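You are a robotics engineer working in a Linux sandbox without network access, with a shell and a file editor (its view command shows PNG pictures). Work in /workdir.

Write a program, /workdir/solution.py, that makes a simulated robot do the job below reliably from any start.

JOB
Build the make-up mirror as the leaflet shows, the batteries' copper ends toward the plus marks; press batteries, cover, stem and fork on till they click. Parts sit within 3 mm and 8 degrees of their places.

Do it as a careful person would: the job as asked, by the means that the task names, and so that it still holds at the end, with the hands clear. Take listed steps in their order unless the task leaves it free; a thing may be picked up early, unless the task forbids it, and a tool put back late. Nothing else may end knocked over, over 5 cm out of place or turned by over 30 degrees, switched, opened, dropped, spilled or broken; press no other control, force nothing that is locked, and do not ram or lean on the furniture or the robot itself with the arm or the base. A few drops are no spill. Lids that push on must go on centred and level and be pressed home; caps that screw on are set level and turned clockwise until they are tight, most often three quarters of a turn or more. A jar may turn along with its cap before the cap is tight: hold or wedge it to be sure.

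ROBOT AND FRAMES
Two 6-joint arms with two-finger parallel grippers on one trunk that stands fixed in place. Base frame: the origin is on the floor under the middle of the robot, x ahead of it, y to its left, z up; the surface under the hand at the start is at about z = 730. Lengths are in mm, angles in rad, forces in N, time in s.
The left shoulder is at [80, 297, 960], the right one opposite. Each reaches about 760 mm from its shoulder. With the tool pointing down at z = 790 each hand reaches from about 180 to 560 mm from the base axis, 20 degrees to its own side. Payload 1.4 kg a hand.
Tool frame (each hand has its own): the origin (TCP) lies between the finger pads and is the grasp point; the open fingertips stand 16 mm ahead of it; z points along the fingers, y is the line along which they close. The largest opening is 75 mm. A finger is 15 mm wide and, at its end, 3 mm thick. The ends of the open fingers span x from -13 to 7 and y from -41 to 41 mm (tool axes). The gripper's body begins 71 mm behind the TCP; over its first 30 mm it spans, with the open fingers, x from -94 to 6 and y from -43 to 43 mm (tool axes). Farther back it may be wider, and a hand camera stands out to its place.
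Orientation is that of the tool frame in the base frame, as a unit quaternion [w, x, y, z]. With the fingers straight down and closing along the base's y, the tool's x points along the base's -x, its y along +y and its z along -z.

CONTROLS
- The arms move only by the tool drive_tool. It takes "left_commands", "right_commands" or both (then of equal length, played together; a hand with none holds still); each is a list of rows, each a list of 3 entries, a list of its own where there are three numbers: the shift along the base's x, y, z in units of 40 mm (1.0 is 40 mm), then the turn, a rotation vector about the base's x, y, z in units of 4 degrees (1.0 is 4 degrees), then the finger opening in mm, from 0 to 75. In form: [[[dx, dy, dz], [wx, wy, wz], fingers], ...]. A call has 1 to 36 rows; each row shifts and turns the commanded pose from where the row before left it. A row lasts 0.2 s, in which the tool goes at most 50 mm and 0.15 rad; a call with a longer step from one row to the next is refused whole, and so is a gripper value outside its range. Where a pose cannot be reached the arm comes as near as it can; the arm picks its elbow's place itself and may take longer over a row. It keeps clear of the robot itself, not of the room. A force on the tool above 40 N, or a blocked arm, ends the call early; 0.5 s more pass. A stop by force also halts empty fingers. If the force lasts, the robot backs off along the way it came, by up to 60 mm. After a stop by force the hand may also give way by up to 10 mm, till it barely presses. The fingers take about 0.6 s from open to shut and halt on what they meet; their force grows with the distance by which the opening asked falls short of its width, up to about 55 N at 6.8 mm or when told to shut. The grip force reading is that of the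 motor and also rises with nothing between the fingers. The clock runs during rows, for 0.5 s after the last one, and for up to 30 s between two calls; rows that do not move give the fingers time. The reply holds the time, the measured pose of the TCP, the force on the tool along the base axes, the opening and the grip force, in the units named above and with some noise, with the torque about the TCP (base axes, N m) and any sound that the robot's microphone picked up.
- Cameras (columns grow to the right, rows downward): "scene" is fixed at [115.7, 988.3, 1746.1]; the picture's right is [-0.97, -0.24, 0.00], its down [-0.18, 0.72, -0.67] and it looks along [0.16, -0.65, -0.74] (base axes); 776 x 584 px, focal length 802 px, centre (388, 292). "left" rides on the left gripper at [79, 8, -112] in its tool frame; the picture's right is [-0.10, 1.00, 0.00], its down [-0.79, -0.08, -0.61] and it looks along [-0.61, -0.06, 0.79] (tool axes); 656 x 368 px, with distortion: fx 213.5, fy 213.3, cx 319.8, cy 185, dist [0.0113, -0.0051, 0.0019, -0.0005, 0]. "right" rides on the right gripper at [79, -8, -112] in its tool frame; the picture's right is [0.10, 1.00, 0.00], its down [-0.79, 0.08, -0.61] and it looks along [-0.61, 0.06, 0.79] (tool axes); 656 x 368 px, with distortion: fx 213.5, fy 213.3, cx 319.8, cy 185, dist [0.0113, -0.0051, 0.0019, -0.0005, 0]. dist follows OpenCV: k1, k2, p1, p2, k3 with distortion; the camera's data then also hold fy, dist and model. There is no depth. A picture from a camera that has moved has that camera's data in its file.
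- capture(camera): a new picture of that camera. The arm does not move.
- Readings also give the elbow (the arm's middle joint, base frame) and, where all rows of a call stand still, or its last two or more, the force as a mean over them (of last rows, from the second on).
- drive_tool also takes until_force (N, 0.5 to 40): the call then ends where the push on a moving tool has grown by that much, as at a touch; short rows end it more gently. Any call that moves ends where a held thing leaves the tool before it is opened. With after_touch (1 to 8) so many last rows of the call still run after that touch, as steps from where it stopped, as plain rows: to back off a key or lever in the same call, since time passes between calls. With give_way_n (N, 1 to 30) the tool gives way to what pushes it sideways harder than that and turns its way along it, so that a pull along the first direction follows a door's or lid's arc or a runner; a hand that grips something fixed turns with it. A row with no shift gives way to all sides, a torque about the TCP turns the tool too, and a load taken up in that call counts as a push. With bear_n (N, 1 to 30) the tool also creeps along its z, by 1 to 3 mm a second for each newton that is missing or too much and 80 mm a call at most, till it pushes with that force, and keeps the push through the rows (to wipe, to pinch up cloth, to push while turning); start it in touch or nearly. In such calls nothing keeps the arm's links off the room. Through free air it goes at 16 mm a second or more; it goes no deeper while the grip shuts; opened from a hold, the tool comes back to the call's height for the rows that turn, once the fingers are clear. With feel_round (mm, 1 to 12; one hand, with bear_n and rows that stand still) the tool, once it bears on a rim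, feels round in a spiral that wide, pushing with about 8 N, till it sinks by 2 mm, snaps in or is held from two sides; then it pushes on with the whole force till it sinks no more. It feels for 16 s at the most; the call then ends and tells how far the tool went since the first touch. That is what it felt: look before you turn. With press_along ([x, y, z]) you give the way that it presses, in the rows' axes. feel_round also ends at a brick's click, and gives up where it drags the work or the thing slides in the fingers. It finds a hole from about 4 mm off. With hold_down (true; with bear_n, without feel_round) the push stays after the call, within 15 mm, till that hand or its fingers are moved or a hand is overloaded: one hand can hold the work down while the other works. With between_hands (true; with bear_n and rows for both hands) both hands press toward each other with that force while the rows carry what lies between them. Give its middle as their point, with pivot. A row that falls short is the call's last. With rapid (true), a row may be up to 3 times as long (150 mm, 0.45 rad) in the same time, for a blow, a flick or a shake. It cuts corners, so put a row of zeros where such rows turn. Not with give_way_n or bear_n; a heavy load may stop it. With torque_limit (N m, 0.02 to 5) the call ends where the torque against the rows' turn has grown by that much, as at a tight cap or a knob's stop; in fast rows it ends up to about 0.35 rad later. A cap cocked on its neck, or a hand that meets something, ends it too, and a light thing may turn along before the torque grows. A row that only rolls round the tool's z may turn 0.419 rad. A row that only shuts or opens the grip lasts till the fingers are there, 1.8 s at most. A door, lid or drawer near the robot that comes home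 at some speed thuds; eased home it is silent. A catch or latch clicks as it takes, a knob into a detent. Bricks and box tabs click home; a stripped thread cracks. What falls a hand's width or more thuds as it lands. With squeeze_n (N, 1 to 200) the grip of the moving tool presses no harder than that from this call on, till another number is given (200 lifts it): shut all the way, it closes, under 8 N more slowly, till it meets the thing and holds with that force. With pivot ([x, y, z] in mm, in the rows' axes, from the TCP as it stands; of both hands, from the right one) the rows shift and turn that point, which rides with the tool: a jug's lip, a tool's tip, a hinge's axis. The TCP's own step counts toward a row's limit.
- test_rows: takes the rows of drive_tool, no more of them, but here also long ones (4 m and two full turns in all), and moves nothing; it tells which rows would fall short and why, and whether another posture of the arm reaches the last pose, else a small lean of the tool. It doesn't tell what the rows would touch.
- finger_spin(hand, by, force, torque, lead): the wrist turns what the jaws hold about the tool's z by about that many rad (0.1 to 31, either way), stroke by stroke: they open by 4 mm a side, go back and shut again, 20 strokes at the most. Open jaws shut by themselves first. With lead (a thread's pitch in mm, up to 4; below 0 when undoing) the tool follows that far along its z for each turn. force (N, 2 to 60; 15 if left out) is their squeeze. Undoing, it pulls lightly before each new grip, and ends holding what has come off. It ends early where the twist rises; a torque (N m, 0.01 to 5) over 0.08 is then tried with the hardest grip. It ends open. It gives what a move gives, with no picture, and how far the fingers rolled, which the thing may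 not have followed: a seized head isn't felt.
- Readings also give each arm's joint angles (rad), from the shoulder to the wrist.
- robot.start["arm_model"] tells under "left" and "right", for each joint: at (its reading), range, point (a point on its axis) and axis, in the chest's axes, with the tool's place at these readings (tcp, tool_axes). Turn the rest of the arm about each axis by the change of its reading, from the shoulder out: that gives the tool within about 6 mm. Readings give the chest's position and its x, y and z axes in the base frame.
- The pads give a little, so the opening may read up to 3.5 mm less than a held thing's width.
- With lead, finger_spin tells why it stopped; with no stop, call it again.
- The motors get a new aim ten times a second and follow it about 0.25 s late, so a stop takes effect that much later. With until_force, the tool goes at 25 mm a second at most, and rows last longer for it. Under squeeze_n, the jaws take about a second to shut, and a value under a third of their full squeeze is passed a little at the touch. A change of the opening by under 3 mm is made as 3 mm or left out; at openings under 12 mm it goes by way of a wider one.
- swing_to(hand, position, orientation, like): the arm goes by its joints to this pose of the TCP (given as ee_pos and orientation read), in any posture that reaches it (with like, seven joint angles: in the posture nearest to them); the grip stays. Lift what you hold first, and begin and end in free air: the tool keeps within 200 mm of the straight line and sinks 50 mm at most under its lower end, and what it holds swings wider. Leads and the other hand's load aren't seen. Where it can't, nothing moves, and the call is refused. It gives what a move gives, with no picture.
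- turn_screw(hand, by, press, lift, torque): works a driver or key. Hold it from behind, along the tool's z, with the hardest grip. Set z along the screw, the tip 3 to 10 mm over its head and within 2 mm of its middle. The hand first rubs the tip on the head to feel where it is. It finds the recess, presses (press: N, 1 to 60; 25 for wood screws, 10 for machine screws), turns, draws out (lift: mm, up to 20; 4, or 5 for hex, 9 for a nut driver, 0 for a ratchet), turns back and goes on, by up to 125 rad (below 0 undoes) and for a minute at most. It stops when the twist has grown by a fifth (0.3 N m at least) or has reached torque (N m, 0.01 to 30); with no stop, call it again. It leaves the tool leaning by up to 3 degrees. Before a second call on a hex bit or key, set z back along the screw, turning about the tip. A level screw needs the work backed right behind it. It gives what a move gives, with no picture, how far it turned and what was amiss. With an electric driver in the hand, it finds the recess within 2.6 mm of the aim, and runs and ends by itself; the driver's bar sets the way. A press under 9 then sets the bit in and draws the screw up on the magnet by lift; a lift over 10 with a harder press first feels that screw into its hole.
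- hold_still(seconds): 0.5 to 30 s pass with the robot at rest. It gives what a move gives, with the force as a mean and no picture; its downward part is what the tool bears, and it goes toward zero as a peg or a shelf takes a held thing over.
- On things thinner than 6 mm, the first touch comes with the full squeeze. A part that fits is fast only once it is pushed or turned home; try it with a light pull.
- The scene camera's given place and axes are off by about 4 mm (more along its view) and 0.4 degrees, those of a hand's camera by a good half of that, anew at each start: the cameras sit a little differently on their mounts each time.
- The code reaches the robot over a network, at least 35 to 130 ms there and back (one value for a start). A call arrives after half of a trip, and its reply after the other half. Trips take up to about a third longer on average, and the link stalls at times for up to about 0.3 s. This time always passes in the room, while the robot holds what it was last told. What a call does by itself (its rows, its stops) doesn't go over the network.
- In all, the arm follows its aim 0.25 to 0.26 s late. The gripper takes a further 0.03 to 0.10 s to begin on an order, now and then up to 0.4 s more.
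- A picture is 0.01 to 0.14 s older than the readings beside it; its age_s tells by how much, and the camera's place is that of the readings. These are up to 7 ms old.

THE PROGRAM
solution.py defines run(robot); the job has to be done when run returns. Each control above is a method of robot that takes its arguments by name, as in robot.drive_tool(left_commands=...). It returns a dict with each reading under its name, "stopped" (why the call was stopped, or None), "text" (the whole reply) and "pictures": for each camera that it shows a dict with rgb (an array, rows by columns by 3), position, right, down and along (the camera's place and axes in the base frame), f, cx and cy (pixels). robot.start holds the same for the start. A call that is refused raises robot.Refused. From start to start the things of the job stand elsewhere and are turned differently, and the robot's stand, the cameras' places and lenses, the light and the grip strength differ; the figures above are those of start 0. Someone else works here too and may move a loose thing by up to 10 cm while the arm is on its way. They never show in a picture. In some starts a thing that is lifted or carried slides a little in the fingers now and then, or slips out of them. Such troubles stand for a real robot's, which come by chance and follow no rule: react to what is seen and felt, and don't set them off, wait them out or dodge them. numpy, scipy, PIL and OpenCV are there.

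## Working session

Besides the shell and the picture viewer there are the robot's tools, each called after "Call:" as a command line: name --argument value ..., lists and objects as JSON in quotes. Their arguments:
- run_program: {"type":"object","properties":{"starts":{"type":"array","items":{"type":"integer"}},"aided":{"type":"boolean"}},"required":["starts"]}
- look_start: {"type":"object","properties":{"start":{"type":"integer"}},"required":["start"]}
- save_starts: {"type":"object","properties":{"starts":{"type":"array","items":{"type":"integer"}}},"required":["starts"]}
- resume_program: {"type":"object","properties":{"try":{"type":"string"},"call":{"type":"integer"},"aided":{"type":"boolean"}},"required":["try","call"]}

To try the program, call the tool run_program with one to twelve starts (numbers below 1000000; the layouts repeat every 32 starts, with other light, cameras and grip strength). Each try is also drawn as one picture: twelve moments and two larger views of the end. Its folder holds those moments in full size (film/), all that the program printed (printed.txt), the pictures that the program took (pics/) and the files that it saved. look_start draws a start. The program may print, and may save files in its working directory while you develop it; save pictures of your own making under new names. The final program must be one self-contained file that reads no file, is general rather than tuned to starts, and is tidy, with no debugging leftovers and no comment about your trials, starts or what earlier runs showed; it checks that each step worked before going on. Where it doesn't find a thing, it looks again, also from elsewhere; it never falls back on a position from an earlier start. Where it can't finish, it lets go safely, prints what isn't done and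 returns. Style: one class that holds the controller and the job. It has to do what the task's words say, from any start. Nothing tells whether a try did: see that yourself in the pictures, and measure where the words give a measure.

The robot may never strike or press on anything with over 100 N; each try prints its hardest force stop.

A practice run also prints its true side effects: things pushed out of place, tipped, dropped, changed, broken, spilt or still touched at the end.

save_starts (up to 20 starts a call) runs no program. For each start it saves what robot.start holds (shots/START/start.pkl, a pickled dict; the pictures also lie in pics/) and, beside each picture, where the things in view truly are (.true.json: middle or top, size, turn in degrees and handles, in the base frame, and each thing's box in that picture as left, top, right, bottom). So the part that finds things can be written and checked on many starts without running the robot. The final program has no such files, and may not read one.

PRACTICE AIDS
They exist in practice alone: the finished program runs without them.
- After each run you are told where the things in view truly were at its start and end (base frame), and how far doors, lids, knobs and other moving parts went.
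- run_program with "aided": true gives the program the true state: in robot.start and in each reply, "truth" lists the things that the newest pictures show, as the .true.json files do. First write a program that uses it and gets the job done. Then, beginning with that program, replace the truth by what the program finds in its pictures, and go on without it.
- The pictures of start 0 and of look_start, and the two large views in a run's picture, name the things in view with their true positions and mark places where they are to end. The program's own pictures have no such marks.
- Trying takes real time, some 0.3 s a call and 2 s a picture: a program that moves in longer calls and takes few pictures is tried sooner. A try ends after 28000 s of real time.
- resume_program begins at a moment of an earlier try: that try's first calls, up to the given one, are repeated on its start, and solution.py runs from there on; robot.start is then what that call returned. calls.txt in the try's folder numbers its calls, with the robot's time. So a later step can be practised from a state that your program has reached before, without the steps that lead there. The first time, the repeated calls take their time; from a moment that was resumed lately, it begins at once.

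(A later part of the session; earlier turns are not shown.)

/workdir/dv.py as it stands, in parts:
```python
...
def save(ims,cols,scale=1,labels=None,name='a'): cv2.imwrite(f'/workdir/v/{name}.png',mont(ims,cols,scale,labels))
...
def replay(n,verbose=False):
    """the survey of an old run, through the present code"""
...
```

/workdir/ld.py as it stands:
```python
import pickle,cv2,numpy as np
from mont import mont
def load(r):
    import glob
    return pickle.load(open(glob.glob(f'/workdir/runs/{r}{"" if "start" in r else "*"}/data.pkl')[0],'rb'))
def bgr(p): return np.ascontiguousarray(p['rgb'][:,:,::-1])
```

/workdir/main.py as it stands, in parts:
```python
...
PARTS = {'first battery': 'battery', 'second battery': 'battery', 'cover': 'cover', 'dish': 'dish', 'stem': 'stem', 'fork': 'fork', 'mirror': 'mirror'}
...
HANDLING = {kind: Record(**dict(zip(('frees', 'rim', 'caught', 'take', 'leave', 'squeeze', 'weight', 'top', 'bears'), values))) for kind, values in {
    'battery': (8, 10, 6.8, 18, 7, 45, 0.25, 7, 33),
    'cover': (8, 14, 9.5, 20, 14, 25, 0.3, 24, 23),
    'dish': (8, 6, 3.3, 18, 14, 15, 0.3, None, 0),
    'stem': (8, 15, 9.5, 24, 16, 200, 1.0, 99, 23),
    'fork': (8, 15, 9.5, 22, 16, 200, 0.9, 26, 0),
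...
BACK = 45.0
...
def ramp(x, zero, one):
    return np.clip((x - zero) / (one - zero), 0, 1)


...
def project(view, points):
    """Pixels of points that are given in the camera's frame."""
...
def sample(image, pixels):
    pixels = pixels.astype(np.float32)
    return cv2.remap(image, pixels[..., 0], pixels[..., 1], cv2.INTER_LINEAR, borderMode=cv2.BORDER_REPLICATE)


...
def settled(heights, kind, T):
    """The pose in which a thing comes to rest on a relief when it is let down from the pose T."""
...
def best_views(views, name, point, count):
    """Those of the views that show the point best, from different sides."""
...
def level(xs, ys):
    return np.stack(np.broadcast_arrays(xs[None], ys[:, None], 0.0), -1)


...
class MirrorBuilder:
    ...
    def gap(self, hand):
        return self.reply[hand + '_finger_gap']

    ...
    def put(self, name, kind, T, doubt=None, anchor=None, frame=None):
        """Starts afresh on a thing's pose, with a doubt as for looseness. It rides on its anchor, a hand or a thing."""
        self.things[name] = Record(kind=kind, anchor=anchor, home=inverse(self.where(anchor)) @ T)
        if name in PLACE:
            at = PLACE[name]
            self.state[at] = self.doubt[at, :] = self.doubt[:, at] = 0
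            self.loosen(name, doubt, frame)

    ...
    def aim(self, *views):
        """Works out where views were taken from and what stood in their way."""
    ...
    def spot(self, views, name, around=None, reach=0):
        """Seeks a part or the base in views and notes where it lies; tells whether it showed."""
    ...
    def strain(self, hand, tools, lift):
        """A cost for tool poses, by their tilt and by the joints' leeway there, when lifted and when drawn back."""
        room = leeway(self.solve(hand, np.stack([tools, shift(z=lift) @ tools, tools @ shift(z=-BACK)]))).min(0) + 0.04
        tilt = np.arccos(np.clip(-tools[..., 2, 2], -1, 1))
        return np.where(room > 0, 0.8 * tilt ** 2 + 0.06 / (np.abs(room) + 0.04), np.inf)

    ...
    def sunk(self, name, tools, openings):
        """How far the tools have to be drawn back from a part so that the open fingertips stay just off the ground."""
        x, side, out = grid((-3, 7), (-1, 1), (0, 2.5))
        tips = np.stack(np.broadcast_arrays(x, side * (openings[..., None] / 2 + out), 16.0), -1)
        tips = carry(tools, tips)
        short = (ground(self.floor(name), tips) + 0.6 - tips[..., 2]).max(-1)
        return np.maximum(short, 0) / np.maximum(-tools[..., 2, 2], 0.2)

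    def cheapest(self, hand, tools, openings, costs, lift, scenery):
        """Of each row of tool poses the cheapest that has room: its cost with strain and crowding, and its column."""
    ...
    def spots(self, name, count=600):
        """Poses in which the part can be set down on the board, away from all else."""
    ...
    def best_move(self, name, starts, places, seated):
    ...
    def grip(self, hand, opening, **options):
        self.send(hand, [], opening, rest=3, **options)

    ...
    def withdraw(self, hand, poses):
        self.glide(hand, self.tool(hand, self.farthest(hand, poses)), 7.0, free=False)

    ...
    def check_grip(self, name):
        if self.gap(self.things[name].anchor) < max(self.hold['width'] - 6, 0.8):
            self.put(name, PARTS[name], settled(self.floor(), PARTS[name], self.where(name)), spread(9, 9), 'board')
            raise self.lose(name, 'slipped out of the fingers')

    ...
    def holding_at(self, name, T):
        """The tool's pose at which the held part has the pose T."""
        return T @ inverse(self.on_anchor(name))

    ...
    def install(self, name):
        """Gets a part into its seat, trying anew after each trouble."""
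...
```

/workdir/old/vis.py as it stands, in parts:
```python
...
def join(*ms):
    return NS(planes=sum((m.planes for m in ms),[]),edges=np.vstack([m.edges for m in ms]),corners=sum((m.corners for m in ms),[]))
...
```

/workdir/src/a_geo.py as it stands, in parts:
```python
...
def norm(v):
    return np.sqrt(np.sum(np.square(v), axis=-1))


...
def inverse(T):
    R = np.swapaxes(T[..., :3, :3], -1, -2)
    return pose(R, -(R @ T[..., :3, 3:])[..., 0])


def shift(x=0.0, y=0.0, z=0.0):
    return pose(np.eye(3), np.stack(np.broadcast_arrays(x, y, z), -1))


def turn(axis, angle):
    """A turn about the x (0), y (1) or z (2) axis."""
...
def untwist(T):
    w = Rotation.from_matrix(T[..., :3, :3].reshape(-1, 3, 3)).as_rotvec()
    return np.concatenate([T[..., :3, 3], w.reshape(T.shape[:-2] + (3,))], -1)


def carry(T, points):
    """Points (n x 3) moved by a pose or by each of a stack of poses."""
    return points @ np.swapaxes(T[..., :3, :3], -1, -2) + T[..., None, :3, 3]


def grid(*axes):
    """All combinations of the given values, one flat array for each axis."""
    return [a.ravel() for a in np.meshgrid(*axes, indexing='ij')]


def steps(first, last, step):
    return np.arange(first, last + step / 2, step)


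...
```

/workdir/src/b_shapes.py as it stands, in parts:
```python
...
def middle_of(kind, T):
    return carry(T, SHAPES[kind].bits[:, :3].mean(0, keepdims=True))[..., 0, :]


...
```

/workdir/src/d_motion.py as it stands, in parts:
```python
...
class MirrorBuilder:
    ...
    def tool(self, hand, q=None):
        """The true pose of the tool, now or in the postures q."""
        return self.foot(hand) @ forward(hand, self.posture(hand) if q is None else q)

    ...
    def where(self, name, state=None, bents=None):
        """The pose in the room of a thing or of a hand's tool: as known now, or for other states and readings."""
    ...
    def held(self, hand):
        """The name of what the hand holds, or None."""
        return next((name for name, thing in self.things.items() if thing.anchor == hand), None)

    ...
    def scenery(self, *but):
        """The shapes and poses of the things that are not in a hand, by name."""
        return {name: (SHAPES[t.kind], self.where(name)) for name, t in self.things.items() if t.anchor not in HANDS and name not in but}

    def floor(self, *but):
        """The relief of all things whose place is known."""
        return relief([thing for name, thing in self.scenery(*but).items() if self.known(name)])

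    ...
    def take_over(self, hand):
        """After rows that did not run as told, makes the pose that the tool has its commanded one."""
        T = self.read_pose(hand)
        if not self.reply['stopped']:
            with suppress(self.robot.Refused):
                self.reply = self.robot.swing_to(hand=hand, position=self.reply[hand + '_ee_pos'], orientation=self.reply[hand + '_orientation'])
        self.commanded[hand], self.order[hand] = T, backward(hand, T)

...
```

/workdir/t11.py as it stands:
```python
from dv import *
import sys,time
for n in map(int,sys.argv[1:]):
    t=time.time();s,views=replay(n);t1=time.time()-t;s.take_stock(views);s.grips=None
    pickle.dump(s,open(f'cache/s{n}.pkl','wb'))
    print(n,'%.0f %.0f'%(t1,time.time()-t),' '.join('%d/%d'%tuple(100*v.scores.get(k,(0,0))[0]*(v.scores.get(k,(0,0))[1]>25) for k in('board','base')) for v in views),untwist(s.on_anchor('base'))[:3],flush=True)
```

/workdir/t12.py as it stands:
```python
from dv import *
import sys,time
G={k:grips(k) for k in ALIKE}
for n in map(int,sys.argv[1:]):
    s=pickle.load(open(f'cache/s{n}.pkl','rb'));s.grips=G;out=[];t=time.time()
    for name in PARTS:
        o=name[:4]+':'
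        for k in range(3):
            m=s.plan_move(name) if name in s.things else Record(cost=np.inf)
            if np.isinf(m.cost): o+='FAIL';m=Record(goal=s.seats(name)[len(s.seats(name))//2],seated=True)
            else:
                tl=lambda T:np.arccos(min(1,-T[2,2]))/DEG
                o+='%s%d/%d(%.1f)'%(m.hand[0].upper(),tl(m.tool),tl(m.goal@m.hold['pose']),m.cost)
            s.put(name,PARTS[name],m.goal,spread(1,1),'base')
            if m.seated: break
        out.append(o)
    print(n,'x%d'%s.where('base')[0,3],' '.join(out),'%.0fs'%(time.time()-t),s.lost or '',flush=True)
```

```bash
cd /workdir && ./ed <<'E'
@@ f_plan
<<<<
        for column in np.argsort(tries, 1).T[:8]:
====
        for rank, column in enumerate(np.argsort(tries, 1).T[:30]):
            if rank >= 8 and np.isfinite(best).sum() >= min(len(best), 10):
                break
>>>>
<<<<
        roll, yaw, more = grid(*(SLANTS[kind] if askew else ((0,), (0,))), HANDLING[kind].take * np.array([1, 0.6, 0.35]))
====
        slants = (*SLANTS[kind], (0, 2.5)) if askew else ((0,),) * 3
        roll, yaw, shy, more = grid(*slants, HANDLING[kind].take * np.array([1, 0.6, 0.35]))
>>>>
<<<<
        back = self.sunk(name, tools, openings)
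====
        back = np.maximum(self.sunk(name, tools, openings), shy)
>>>>
<<<<
        costs = holds['cost'][:, None] + 0.07 * np.hypot(roll, yaw) + 1.2 * (1 - more / more.max()) + 0.15 * np.maximum(depths + back - 11, 0) ** 2
====
        costs = holds['cost'][:, None] + 0.07 * np.hypot(roll, yaw) + 1.2 * (1 - more / more.max())
        costs = costs + 0.1 * shy + 0.15 * np.maximum(depths + back - 11, 0) ** 2
>>>>
[[[[ blind = seated * 1.5 ... def spots(self
        awkward = 1.5 * ramp((tools @ self.eye(hand))[..., 2, 2], -0.5, 0) if seated else 8 * norm(untwist(inverse(places[0]) @ places)[:, 3:])
        return self.cheapest(hand, tools, openings, np.where(fine, holds['cost'][:, None] + awkward, np.inf),
                             how.rim + HOVER if seated else HOVER, self.scenery(name))

]]]]
<<<<
            moves.append(self.best_move(name, starts, spot[None], False))
====
            moves.append(self.best_move(name, starts, tipped(PARTS[name], spot), False))
>>>>
<<<<
            costs = self.strain(hand, tools, HOVER) + holds['cost'] + np.where(self.sunk(name, tools, holds['width'] + 10) < 1.5, 0, np.inf)
====
            costs = self.strain(hand, tools, HOVER) + holds['cost'] + 3.0 * (self.sunk(name, tools, holds['width'] + 10) > 1.5)
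>>>>
@@ b_shapes
<<<<
def surface_balls(kind, T):
====
def tipped(kind, T):
    """The pose T of a resting part, and after it poses in which the part is tipped up on an edge and falls back to it."""
    lean, way = grid(np.array([9, 18]) * DEG, steps(0, 315, 45) * DEG)
    middle = shift(*middle_of(kind, T))
    poses = middle @ np.vstack([np.eye(4)[None], turn(2, way) @ turn(0, lean) @ turn(2, -way)]) @ inverse(middle) @ T
    lowest = carry(poses, SHAPES[kind].corners)[..., 2].min(1)
    return shift(z=lowest[0] - lowest) @ poses


def surface_balls(kind, T):
>>>>
E
export OMP_NUM_THREADS=1 OPENBLAS_NUM_THREADS=1; python t12.py 6 20 26 & python t12.py 8 0 21; wait
```

```text
8 x448 firs:L20/10(2.3) seco:L12/12(1.4) cove:L2/0(0.4) dish:R8/10(0.4) stem:L48/46(10.9)R50/40(2.3) fork:L13/10(6.3)L40/50(3.4) mirr:L49/50(3.1) 6s 
6 x519 firs:L20/1(5.7)R24/24(1.8) seco:R38/48(9.2)L22/12(2.3) cove:L10/16(0.8) dish:R5/10(0.3) stem:R21/70(3.7) fork:L1/90(5.3) mirr:R20/20(2.4) 7s 
0 x422 firs:L10/0(2.8) seco:L0/0(1.0) cove:L15/16(0.7) dish:R9/10(0.3) stem:R11/13(4.9)R50/40(2.1) fork:L17/80(5.7) mirr:L40/40(2.2) 5s 
20 x576 firs:L23/20(2.4) seco:L40/47(9.0)R24/30(3.8) cove:L7/16(1.0) dish:R2/20(0.9) stem:FAIL fork:L52/40(5.6)L30/30(2.0) mirr:FAIL 6s 
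21 x496 firs:L28/21(6.6)R20/12(1.2) seco:L26/24(3.0) cove:R8/8(0.4) dish:R0/0(0.2) stem:R9/9(5.4)R50/40(2.4) fork:R28/60(3.8) mirr:R30/30(1.6) 7s 
26 x544 firs:L11/12(1.2) seco:L38/47(6.9)L3/12(1.1) cove:L0/0(0.4) dish:R46/60(9.2)L20/20(0.5) stem:L48/50(3.0) fork:L17/19(6.6)L30/60(3.6) mirr:R70/70(5.5) 8s 
```

```bash
cd /workdir && ./ed <<'E'
@@ d_motion
<<<<
                self.take_over(hand)
                return False
====
                self.take_over(hand)
                if self.held(hand):
                    self.check_grip(self.held(hand))
                return False
>>>>
@@ g_hand
[[[[ def let_go(self, name, anchor, doubt): ... def holding_at(self
    def let_go(self, name, anchor, doubt):
        hand, kind, T = self.things[name].anchor, PARTS[name], self.where(name)
        self.put(name, kind, settled(self.floor(), kind, T) if anchor == 'board' and kind != 'mirror' else T, doubt, anchor)
        self.grip(hand, min(self.gap(hand) + HANDLING[kind].leave + 1, 75))
        self.withdraw(hand, self.tool(hand) @ shift(z=-steps(25, BACK, 10)))

]]]]
@@ h_job
<<<<
        for _ in range(40):
====
        for _ in range(60):
>>>>
<<<<
len(troubles) > 7:
====
len(troubles) > 11:
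>>>>
<<<<
                self.install(name)
====
                self.install(name)
            self.done.remove('dish')
            self.install('dish')
>>>>
E
cat > t49.py <<'E'
from dv import *
import sys
ims=[]
for n in range(32):
    s,views=replay(n);s.aim(*views);B=s.where('base')
    v=best_views(views,'base',carry(B,np.array([[-64,0,25.]]))[0],1)[0]
    pts=carry(B,level(steps(-110,110,.65),steps(-60,60,.65))+(0,0,22))
    ims.append((sample(v.image,project(v,carry(inverse(v.camera),pts)))[::-1,:,::-1]*255).astype(np.uint8).copy())
save(ims,4,1,[str(n) for n in range(32)])
E
time python t49.py
```

```text
real	1m18.664s
user	2m6.424s
sys	0m0.626s
```

View /workdir/v/a.png

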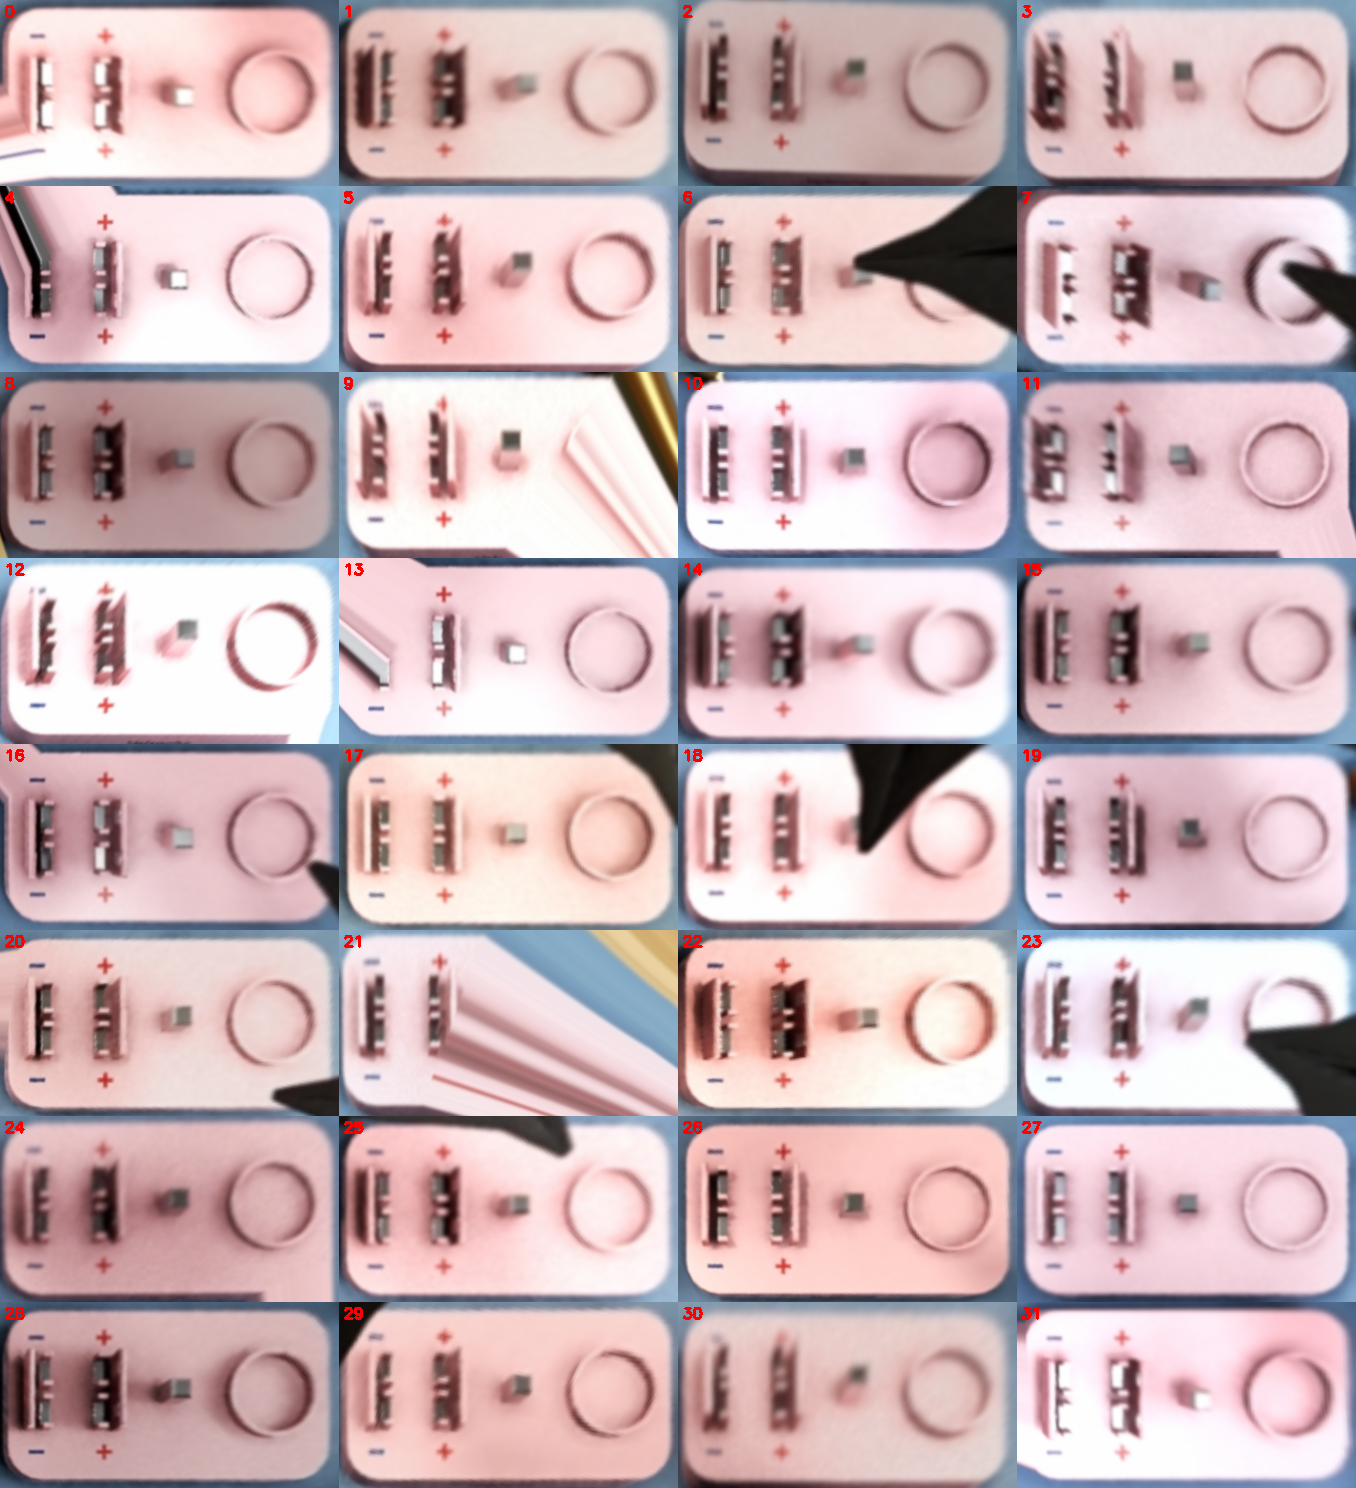

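```bash
cd /workdir && ./ed <<'E'
@@ dev.py
<<<<
    def say(s,*a): print(' ',s.robot.n,*a)
====
    def say(s,*a):
        print(' ',s.robot.n,*a,file=open('log.txt','a'))
        if a[0]=='TROUBLE': BRIEF.append('[%d %s]'%(s.robot.n,str(a[1])[4:]))
        elif a[0]=='peck': BRIEF.append('+' if a[1] else '-')
        elif a[0]=='press': BRIEF.append('P' if a[1] else 'p')
        elif a[0]=='plan' and a[-1]=='spot' and a[5] is False: BRIEF.append('~')
        elif a[1:2]==('DONE',): BRIEF.append(a[0][:4]+' ')
>>>>
<<<<
LIMIT=1300
====
LIMIT=1700;BRIEF=[]
>>>>
<<<<
print('  ',s.n,'TEXT',extra,x['stopped'])
====
print('  ',s.n,'TEXT',extra,file=open('log.txt','a'))
>>>>
<<<<
        print('real %.0f s'%(time.time()-s.t0))
====
        print(''.join(BRIEF),'real %.0f cpu %.0f'%(time.time()-s.t0,time.process_time()))
>>>>
E
cat solution.py
```

```text
import sys; sys.path.insert(0,'/workdir')
import dev
def run(robot): dev.job(robot)
```

Call:
run_program --starts '[70,90,72,76,73,74]' --aided true

```text
start 70: the simulator could not run this start; take another

start 90: the program did not end by itself; ended at 385 s after 203 calls; force stops 0; side effects: none; picture: runs/029_start90/film.png
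truly, at the start (base frame, mm): earring dish middle [676.0, -139.0, 752.0], turned -86.0 degrees; round mirror middle [617.0, -115.0, 799.0], turned -88.0 degrees; battery middle [373.0, 380.0, 747.0], turned -30.0 degrees; battery middle [676.0, 314.0, 744.0], turned 164.0 degrees; battery cover middle [399.0, 118.0, 752.0], turned -88.0 degrees; mirror stem middle [389.0, -104.0, 750.0], turned 117.0 degrees; mirror fork middle [584.0, 358.0, 751.0], turned 96.0 degrees; mirror base middle [544.0, 107.0, 758.0], turned -88.0 degrees; blue work board middle [524.0, 106.0, 766.0], turned -88.0 degrees
truly, at the end (base frame, mm): earring dish middle [676.0, -139.0, 752.0], turned -86.0 degrees; round mirror middle [617.0, -115.0, 799.0], turned -88.0 degrees; battery cover middle [541.0, 171.0, 774.0], turned 92.0 degrees; mirror stem middle [389.0, -104.0, 750.0], turned 116.0 degrees; mirror fork middle [584.0, 358.0, 751.0], turned 96.0 degrees

start 72: the simulator could not run this start; take another

start 76: the program ran to its end; ended at 508 s after 249 calls; force stops 0; side effects: mirror fork is still touched; picture: runs/029_start76/film.png
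truly, at the start (base frame, mm): earring dish middle [401.0, -348.0, 752.0], turned -70.0 degrees; round mirror middle [621.0, -259.0, 799.0], turned -87.0 degrees; battery middle [357.0, -3.0, 742.0], turned -148.0 degrees; battery middle [383.0, 107.0, 747.0], turned -164.0 degrees; battery cover middle [451.0, 273.0, 752.0], turned -108.0 degrees; mirror stem middle [556.0, -233.0, 754.0], turned 102.0 degrees; mirror fork middle [575.0, 210.0, 751.0], turned -67.0 degrees; blue work board middle [524.0, -39.0, 766.0], turned -87.0 degrees; mirror base middle [544.0, -38.0, 758.0], turned -87.0 degrees
truly, at the end (base frame, mm): earring dish middle [548.0, -100.0, 774.0], turned -45.0 degrees; round mirror middle [621.0, -259.0, 799.0], turned -87.0 degrees; battery cover middle [542.0, 27.0, 774.0], turned 93.0 degrees; mirror stem middle [545.0, -37.0, 812.0], turned -176.0 degrees; mirror fork middle [547.0, -38.0, 923.0], turned -178.0 degrees; mirror base middle [545.0, -37.0, 758.0], turned -87.0 degrees; blue work board middle [524.0, -39.0, 766.0], turned -87.0 degrees; face cloth middle [853.0, 522.0, 748.0], its own corners [[910.0, 526.0, 733.0], [891.0, 422.0, 748.0], [838.0, 399.0, 759.0], [903.0, 641.0, 733.0]], 29% lying open; make-up mirror leaflet middle [875.0, 0.0, 863.0], turned -96.0 degrees
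CRASH KeyError('dev time limit') [('second_eye', 1660), ('watch', 1299), ('<genexpr>', 1299), ('reach', 1164), ('follow', 1126)]
---+Pfirs +Pseco +Pcove +dish ~+Pstem [223 fork slipped out of the fingers] real 1749 cpu 129

start 73: the simulator could not run this start; take another

start 74: the simulator could not run this start; take another
```

```bash
cd /workdir; free -m; nproc; uptime; df -h /workdir | tail -1; du -sh runs; ls -d runs/029*; for r in runs/029*; do echo $r; ls $r | grep -v ck_ | tr '\n' ' '; cat $r/log.txt 2>/dev/null | cut -c1-200; done
```

```text
               total        used        free      shared  buff/cache   available
Mem:            3984         287        3787          13          66        3697
Swap:              0           0           0
2
 01:50:22 up  5:05,  0 users,  load average: 0.00, 0.18, 2.04
/dev/vda        252G  3.3G   78G   4% /
1.7G	runs
runs/029_start70
runs/029_start72
runs/029_start73
runs/029_start74
runs/029_start76
runs/029_start90
runs/029_start70
log.txt pics printed.txt solution.py   37 plan first  l w50 tilt 10 0 cost 5.8 spot
  47 plan first  l w50 tilt False 13 cost 3.5 spot
  54 plan first  r w14 tilt 12 15 cost 1.8 seat
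  72 peck True t1(0.0 1.0 15.8) (-1.0 0.5 5.2) (-0.2 0.9 4.8)
  76 press True 3 15N[-0.4  0.7 -6.4]
  79 first battery DONE  t=157
  79 plan second r w14 tilt 39 47 cost 10.5 spot
  88 plan second r w14 tilt False 55 cost 4.2 spot
  95 plan second r w14 tilt 24 24 cost 1.7 seat
   102 TEXT ['stopped in row 6 (right hand): the held thing left the tool; the commanded pose is now the measured one']
  102 TROUBLE the second battery slipped out of the fingers
  109 spot second battery True [409.9   6.2 747.2]
  109 plan second r w14 tilt 10 19 cost 1.8 seat
  125 peck True t0(0.2 0.7 15.0) (-0.2 1.5 5.7) (-0.7 1.0 5.3)
  128 press True 2 9N[ 0.  -0.4 -7.1]
  131 upset second battery [-1.6 -1.2  0.8 -0.   2.1 -0.4] 0.67
  131 second battery DONE  t=263
  131 plan cover l w55 tilt 9 15 cost 0.7 seat
  155 peck False t4(3.2 5.2 18.5) (-1.5 3.2 16.4) j(-4.2 6.0 15.5)
  165 peck True t4(2.7 2.5 9.8) (-2.8 0.0 2.7) (-2.3 0.6 2.5)
  171 press True 5 19N[-0.9  1.7 -5.1]
  174 upset cover [-3.   0.6  1.4 -0.4  0.7  0.3] 0.80
  174 cover DONE  t=329
  174 plan dish r w57 tilt 5 10 cost 0.3 seat
  191 peck True t0(-0.9 -0.7 11.7) (-0.1 -1.3 1.0) (-0.9 -0.8 1.2)
  199 dish DONE [-0.8 -0.1  0.7  0.1 -0.1  0.3] t=381
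  199 plan stem r w18 tilt 21 70 cost 3.7 seat
  210 upset stem [ 4.8 -0.8 -1.7 -0.5 -3.2 -0.2] 0.56
  219 peck True t2(-0.2 -1.0 20.0) (0.3 0.2 8.5) (1.1 0.8 1.7)
  224 press True 4 19N[-2.   1.4 -4.6]
  227 stem DONE  t=436
  227 plan fork l w10 tilt 6 100 cost 5.5 seat
  240 plan fork l w10 tilt False 9 cost 6.3 spot
  243 upset fork [-0.3 -9.2  0.7 -8.1  0.3 -0.3] 0.55
  248 plan fork l w10 tilt 12 80 cost 4.5 seat
  261 upset fork [  0.2 -13.    1.2  -1.9  -0.2   0.7] 0.50
  261 plan fork l w10 tilt False 69 cost 5.4 spot
  265 upset fork [-0.5 -6.  -0.  -4.   0.4 -0.3] 0.56
  270 upset fork [  9.6  -2.8   0.3  -1.  -16.2  -8.2] 0.22
runs/029_start72
log.txt pics printed.txt solution.py   37 plan first  r w50 tilt 0 18 cost 5.1 spot
   43 TEXT ["right hand out of reach, approached as far as the arm can: row 3 (row 3: the arm would meet the robot's body; short by 4.0 mm and 0.017 rad)"]
  44 TROUBLE the right arm was held up
  45 plan first  l w50 tilt 1 4 cost 4.8 spot
  55 plan first  l w50 tilt False 1 cost 2.6 spot
  62 plan first  l w14 tilt 0 0 cost 0.9 seat
  79 peck True t2(-0.3 0.4 14.2) (-0.1 -0.1 5.9) (0.2 0.0 5.1)
  82 press True 2 12N[ 0.3  0.7 -5.7]
  85 first battery DONE  t=169
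  85 plan second l w14 tilt 11 12 cost 1.2 seat
  101 peck True t1(-0.6 0.7 17.4) (1.6 0.4 5.9) (1.6 0.4 4.8)
  104 press True 2 10N[-0.3  0.4 -5.5]
  107 second battery DONE  t=203
  107 plan cover l w55 tilt 1 0 cost 0.5 seat
  125 peck True t1(0.1 0.1 20.1) (-0.0 0.4 7.0) (0.4 0.2 1.7)
  129 press True 3 18N[-0.   0.7 -0.6]
  132 cover DONE  t=243
  132 plan dish r w57 tilt 2 19 cost 0.4 seat
  150 peck True t1(-0.7 0.0 14.6) (-0.2 -0.8 1.6) (0.4 -0.2 1.4)
  159 dish DONE [ 0.2 -0.4  0.6  0.1 -0.3  0.2] t=307
  159 plan stem l w30 tilt 48 45 cost 9.2 spot
  161 plan stem r w18 tilt 39 23 cost 7.7 spot
  171 plan stem r w18 tilt False 7 cost 3.8 spot
  180 upset stem [ -1.3   5.9  -0.    0.3   0.3 -18.9] 0.36
  180 plan stem l w18 tilt 53 40 cost 2.2 seat
  205 peck True t4(0.7 1.3 19.5) (1.6 2.0 14.9) j(-0.5 0.2 8.1) (0.0 0.6 2.5)
  210 press True 4 21N[ 0.   1.1 -0.8]
  213 stem DONE  t=436
  213 plan fork l w10 tilt 31 59 cost 3.7 seat
  231 peck True t0(0.7 -0.7 21.9) (0.1 -0.5 8.1) (0.8 -0.4 2.8)
  246 press True 4 21N[-0.8  0.4 -1.4]
  248 fork DONE  t=508
  248 plan mirror r w14 tilt 40 40 cost 2.6 seat
runs/029_start73
data.pkl log.txt pics printed.txt solution.py   37 plan first  r w14 tilt 23 23 cost 1.7 seat
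  56 peck True t1(-0.1 0.1 16.8) (-1.4 -1.3 6.4) (-0.5 0.0 5.7) j(-0.5 -0.2 4.2)
  59 press True 2 10N[-0.8 -1.2 -4.2]
  62 first battery DONE  t=130
  62 plan second l w14 tilt 15 12 cost 3.9 spot
  70 plan second l w14 tilt False 13 cost 2.6 spot
  78 plan second l w14 tilt 0 0 cost 1.0 seat
  94 peck True t0(0.7 -0.5 15.4) (0.4 -0.0 5.6) (0.4 0.8 4.9)
  97 press True 2 9N[-0.8 -0.8 -4.1]
  100 second battery DONE  t=208
  100 plan cover r w55 tilt 1 0 cost 0.3 seat
  117 peck True t1(0.9 -0.6 19.0) (-0.1 -0.2 7.9) (-0.2 -0.0 2.2)
  122 press True 4 19N[-0.6  1.3 -1.2]
  125 cover DONE  t=252
  125 plan dish r w57 tilt 7 10 cost 0.2 seat
  134 upset dish [0.2 0.2 3.6 0.4 0.1 0.1] 0.76
  143 peck True t1(-0.2 -0.9 13.3) (-0.3 -0.9 3.3) (-1.1 -1.2 3.3)
  151 dish DONE [-0.3 -0.7  0.7  0.1 -0.1  0.1] t=300
  151 plan stem l w18 tilt 56 40 cost 3.9 seat
  173 peck True t0(1.1 0.2 22.6) (1.0 -0.7 13.5) j(-3.3 0.2 3.8) (-1.2 0.3 1.7)
  179 press True 5 24N[-3.6 -1.9 -1.7]
  182 stem DONE  t=369
  182 plan fork l w10 tilt 28 59 cost 3.8 seat
  203 peck True t0(-0.7 0.2 21.1) (0.0 2.6 13.6) j(-1.5 -1.1 5.0) (-0.7 0.2 1.8)
  216 press True 2 11N[-0.7  0.1 -1.6]
  218 fork DONE  t=451
  218 plan mirror r w14 tilt 20 19 cost 0.9 seat
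  230 upset mirror [ 4.6  0.2 -3.3  0.1 -6.2  0.7] 0.38
  238 peck True t1(-0.0 0.5 25.8) (-0.2 -0.1 11.3) (1.3 -0.2 0.1)
runs/029_start74
log.txt pics printed.txt solution.py   37 plan first  l w14 tilt 11 23 cost 5.1 seat
  49 upset first battery [ 0.8 -0.1 -1.2  0.1  6.5 -1.4] 0.68
  61 peck True t3(0.1 -1.0 17.8) (-0.1 1.1 8.4) j(0.1 0.1 4.4) (0.7 0.5 4.7)
  65 press True 3 13N[-0.8 -1.3 -6.6]
  68 first battery DONE  t=135
  68 plan second l w14 tilt 10 10 cost 2.4 seat
  86 peck True t1(-0.3 -0.4 14.7) (0.3 2.1 6.9) j(-0.9 1.0 4.4) (-0.7 1.3 4.2)
  89 press True 2 9N[-0.5 -0.2 -5.8]
  92 second battery DONE  t=174
  92 plan cover l w55 tilt 4 15 cost 0.7 seat
  102 upset cover [-1.7  0.2 -0.3  0.5  0.2 -0.2] 0.44
  108 peck True t1(0.2 0.7 20.8) (0.2 -0.4 7.1) (1.0 0.5 4.3)
  113 press True 4 21N[-1.6  0.7 -3.4]
  116 cover DONE  t=215
  116 plan dish r w57 tilt 3 10 cost 0.2 seat
  133 peck True t1(0.3 -0.4 12.1) (1.6 -0.1 1.2) (1.5 -0.0 1.2)
  142 dish DONE [ 1.2  0.4  0.7  0.2 -0.1 -0.1] t=267
  142 plan stem r w18 tilt 52 40 cost 2.4 seat
  162 peck True t1(0.1 -0.8 19.1) (-0.3 -0.6 6.5) (-0.6 -0.1 2.3)
  167 press True 4 19N[-0.8  0.1 -0.5]
  170 stem DONE  t=324
  170 plan fork l w10 tilt 12 80 cost 4.0 seat
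  194 peck True t4(-1.8 -1.1 21.5) (-1.0 -1.0 13.6) j(-0.7 1.0 3.1) (-0.1 0.1 2.2)
  206 press False 2 14N[-0.5  0.  -0.3]
  213 TROUBLE the fork is not home
  223 press True 4 19N[-1.7 -0.5 -0.7]
  225 fork DONE  t=439
  225 plan mirror r w14 tilt 29 29 cost 1.9 seat
  243 peck True t0(0.3 0.8 27.6) (1.1 0.7 19.5) j(-1.2 0.9 7.7) (-0.3 -0.1 0.2)
  252 mirror DONE [ 0.8  0.3  0.6 -0.3 -0.4  0.2] t=497
  256 dish DONE [ 1.2  0.5  0.6  0.1 -0.1 -0.1] t=508
runs/029_start76
calls.txt data.pkl film film.png log.txt pics printed.txt solution.py   35 plan first  l w14 tilt 8 25 cost 2.4 seat
  47 upset first battery [ 0.8  0.   2.  -0.  -7.9  0.1] 0.57
  51 peck False t1(-0.6 -0.0 16.0) (0.2 4.8 10.4)
  52 upset base [  7.2 -13.8   0.    0.    0.   -1.2] 0.49
  54 upset base [-9.6 13.7  0.   0.   0.   1.1] 0.47
  54 upset first battery [-8.4  0.2  3.2  0.1  5.6  0.2] 0.54
  58 peck False t0(-0.8 0.0 16.0) (0.3 2.5 13.8) j(0.1 1.9 13.9)
  59 upset base [ 4.4 -2.9  0.   0.   0.  -0.1] 0.48
  59 upset first battery [ 5.  -0.1  1.5 -0.1 -7.4 -0.1] 0.61
  60 upset first battery [ 0.4 -0.1 -3.2 -0.   6.  -0.5] 0.51
  64 peck False t0(1.3 -0.4 16.6) (1.7 2.2 12.3) j(1.9 1.6 12.2)
  75 peck True t4(4.7 -2.8 14.3) (-0.9 -0.5 6.7) (-1.2 0.4 6.9) j(-0.5 -1.3 6.9)
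  78 press True 2 13N[-0.5  1.4 -5. ]
  81 upset first battery [-2.4  2.  -0.5  0.1 -0.2 -0.2] 0.53
  81 first battery DONE  t=150
  81 plan second r w14 tilt 11 15 cost 1.7 seat
  93 upset base [-6.4  3.4  0.   0.   0.   0.1] 0.53
  100 peck True t0(-0.3 -0.1 16.0) (0.3 0.1 6.9) j(1.1 -0.1 6.0) (0.6 -0.1 5.9) j(0.3 -0.3 3.9)
  102 press True 1 5N[-0.5  0.2 -2.9]
  105 second battery DONE  t=198
  105 plan cover l w55 tilt 24 24 cost 1.3 seat
  128 peck True t4(-0.3 1.4 17.4) (0.3 0.9 16.0) j(-1.4 -1.0 6.2) (-0.1 0.5 2.9)
  133 press True 4 20N[-3.2 -0.  -0.6]
  136 cover DONE  t=262
  136 plan dish r w57 tilt 10 10 cost 0.4 seat
  146 upset base [-4.1  2.7  0.   0.   0.  -0.2] 0.73
  155 peck True t4(-0.5 1.1 10.1) (0.4 -0.3 1.5) (-0.5 0.1 0.3)
  164 upset base [ 6.7 -1.   0.   0.   0.   0.1] 0.80
  164 dish DONE [-0.8  0.1  0.8 -0.1  0.  -0.2] t=312
  164 plan stem r w18 tilt 33 30 cost 6.0 spot
  173 plan stem r w18 tilt False 35 cost 5.5 spot
  181 plan stem r w18 tilt 22 70 cost 3.9 seat
  204 peck True t1(-0.6 0.7 22.0) (-1.9 0.3 12.9) j(-0.9 0.5 12.1) j(-1.0 -0.0 11.3) j(-0.9 -1.5 5.5) (0.2 0.1 1.2)
  209 press True 4 20N[-3.8  3.5 -8.4]
  212 stem DONE  t=411
  212 plan fork r w10 tilt 52 40 cost 2.6 seat
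   223 TEXT ['stopped in row 5 (right hand): the held thing left the tool; the commanded pose is now the measured one']
  223 TROUBLE the fork slipped out of the fingers
  230 spot fork True [573.1 195.  761.6]
  230 plan fork r w10 tilt 53 40 cost 2.2 seat
  234 upset base [-4.5  3.2  0.   0.   0.  -0.1] 0.30
  234 upset fork [-2.1 -0.9 -8.2  0.4  0.3  0.2] 0.45
  234 plan fork r w10 tilt 60 29 cost 2.6 seat
  236 upset fork [-3.6  1.9 -1.6 -0.1  0.9 -0.5] 0.50
  238 upset fork [-1.8  1.5  7.6  0.1  0.6  0.2] 0.54
runs/029_start90
calls.txt film film.png log.txt pics printed.txt solution.py   37 spot dish False False
  37 plan first  l w14 tilt 13 12 cost 1.2 seat
  56 peck True t4(1.0 -0.2 18.0) (0.9 0.9 6.8) (1.9 -0.1 3.9)
  59 press True 2 9N[-0.2  0.3 -4.9]
  62 first battery DONE  t=116
  62 plan second l w14 tilt 40 47 cost 7.2 spot
  66 upset second battery [-0.2  2.7 -0.  -0.8 -2.  -3.4] 0.55
  71 plan second l w14 tilt False 47 cost 4.6 spot
  79 plan second l w14 tilt 0 0 cost 1.1 seat
  95 peck True t1(0.2 -1.1 14.9) (-0.8 -0.5 4.6) (-1.3 0.2 4.0)
  98 press True 2 12N[-0.1  0.2 -5.3]
  101 second battery DONE  t=183
  101 plan cover l w55 tilt 1 0 cost 0.4 seat
  120 peck True t3(-0.1 -0.4 24.2) (0.3 -0.8 5.7) (0.2 0.3 2.6)
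  124 press True 3 17N[ 0.1  1.4 -0.9]
  127 cover DONE  t=231
  157 spot dish False False
  157 TROUBLE the dish was not found
  187 spot dish False False
  187 TROUBLE the dish was not found
```

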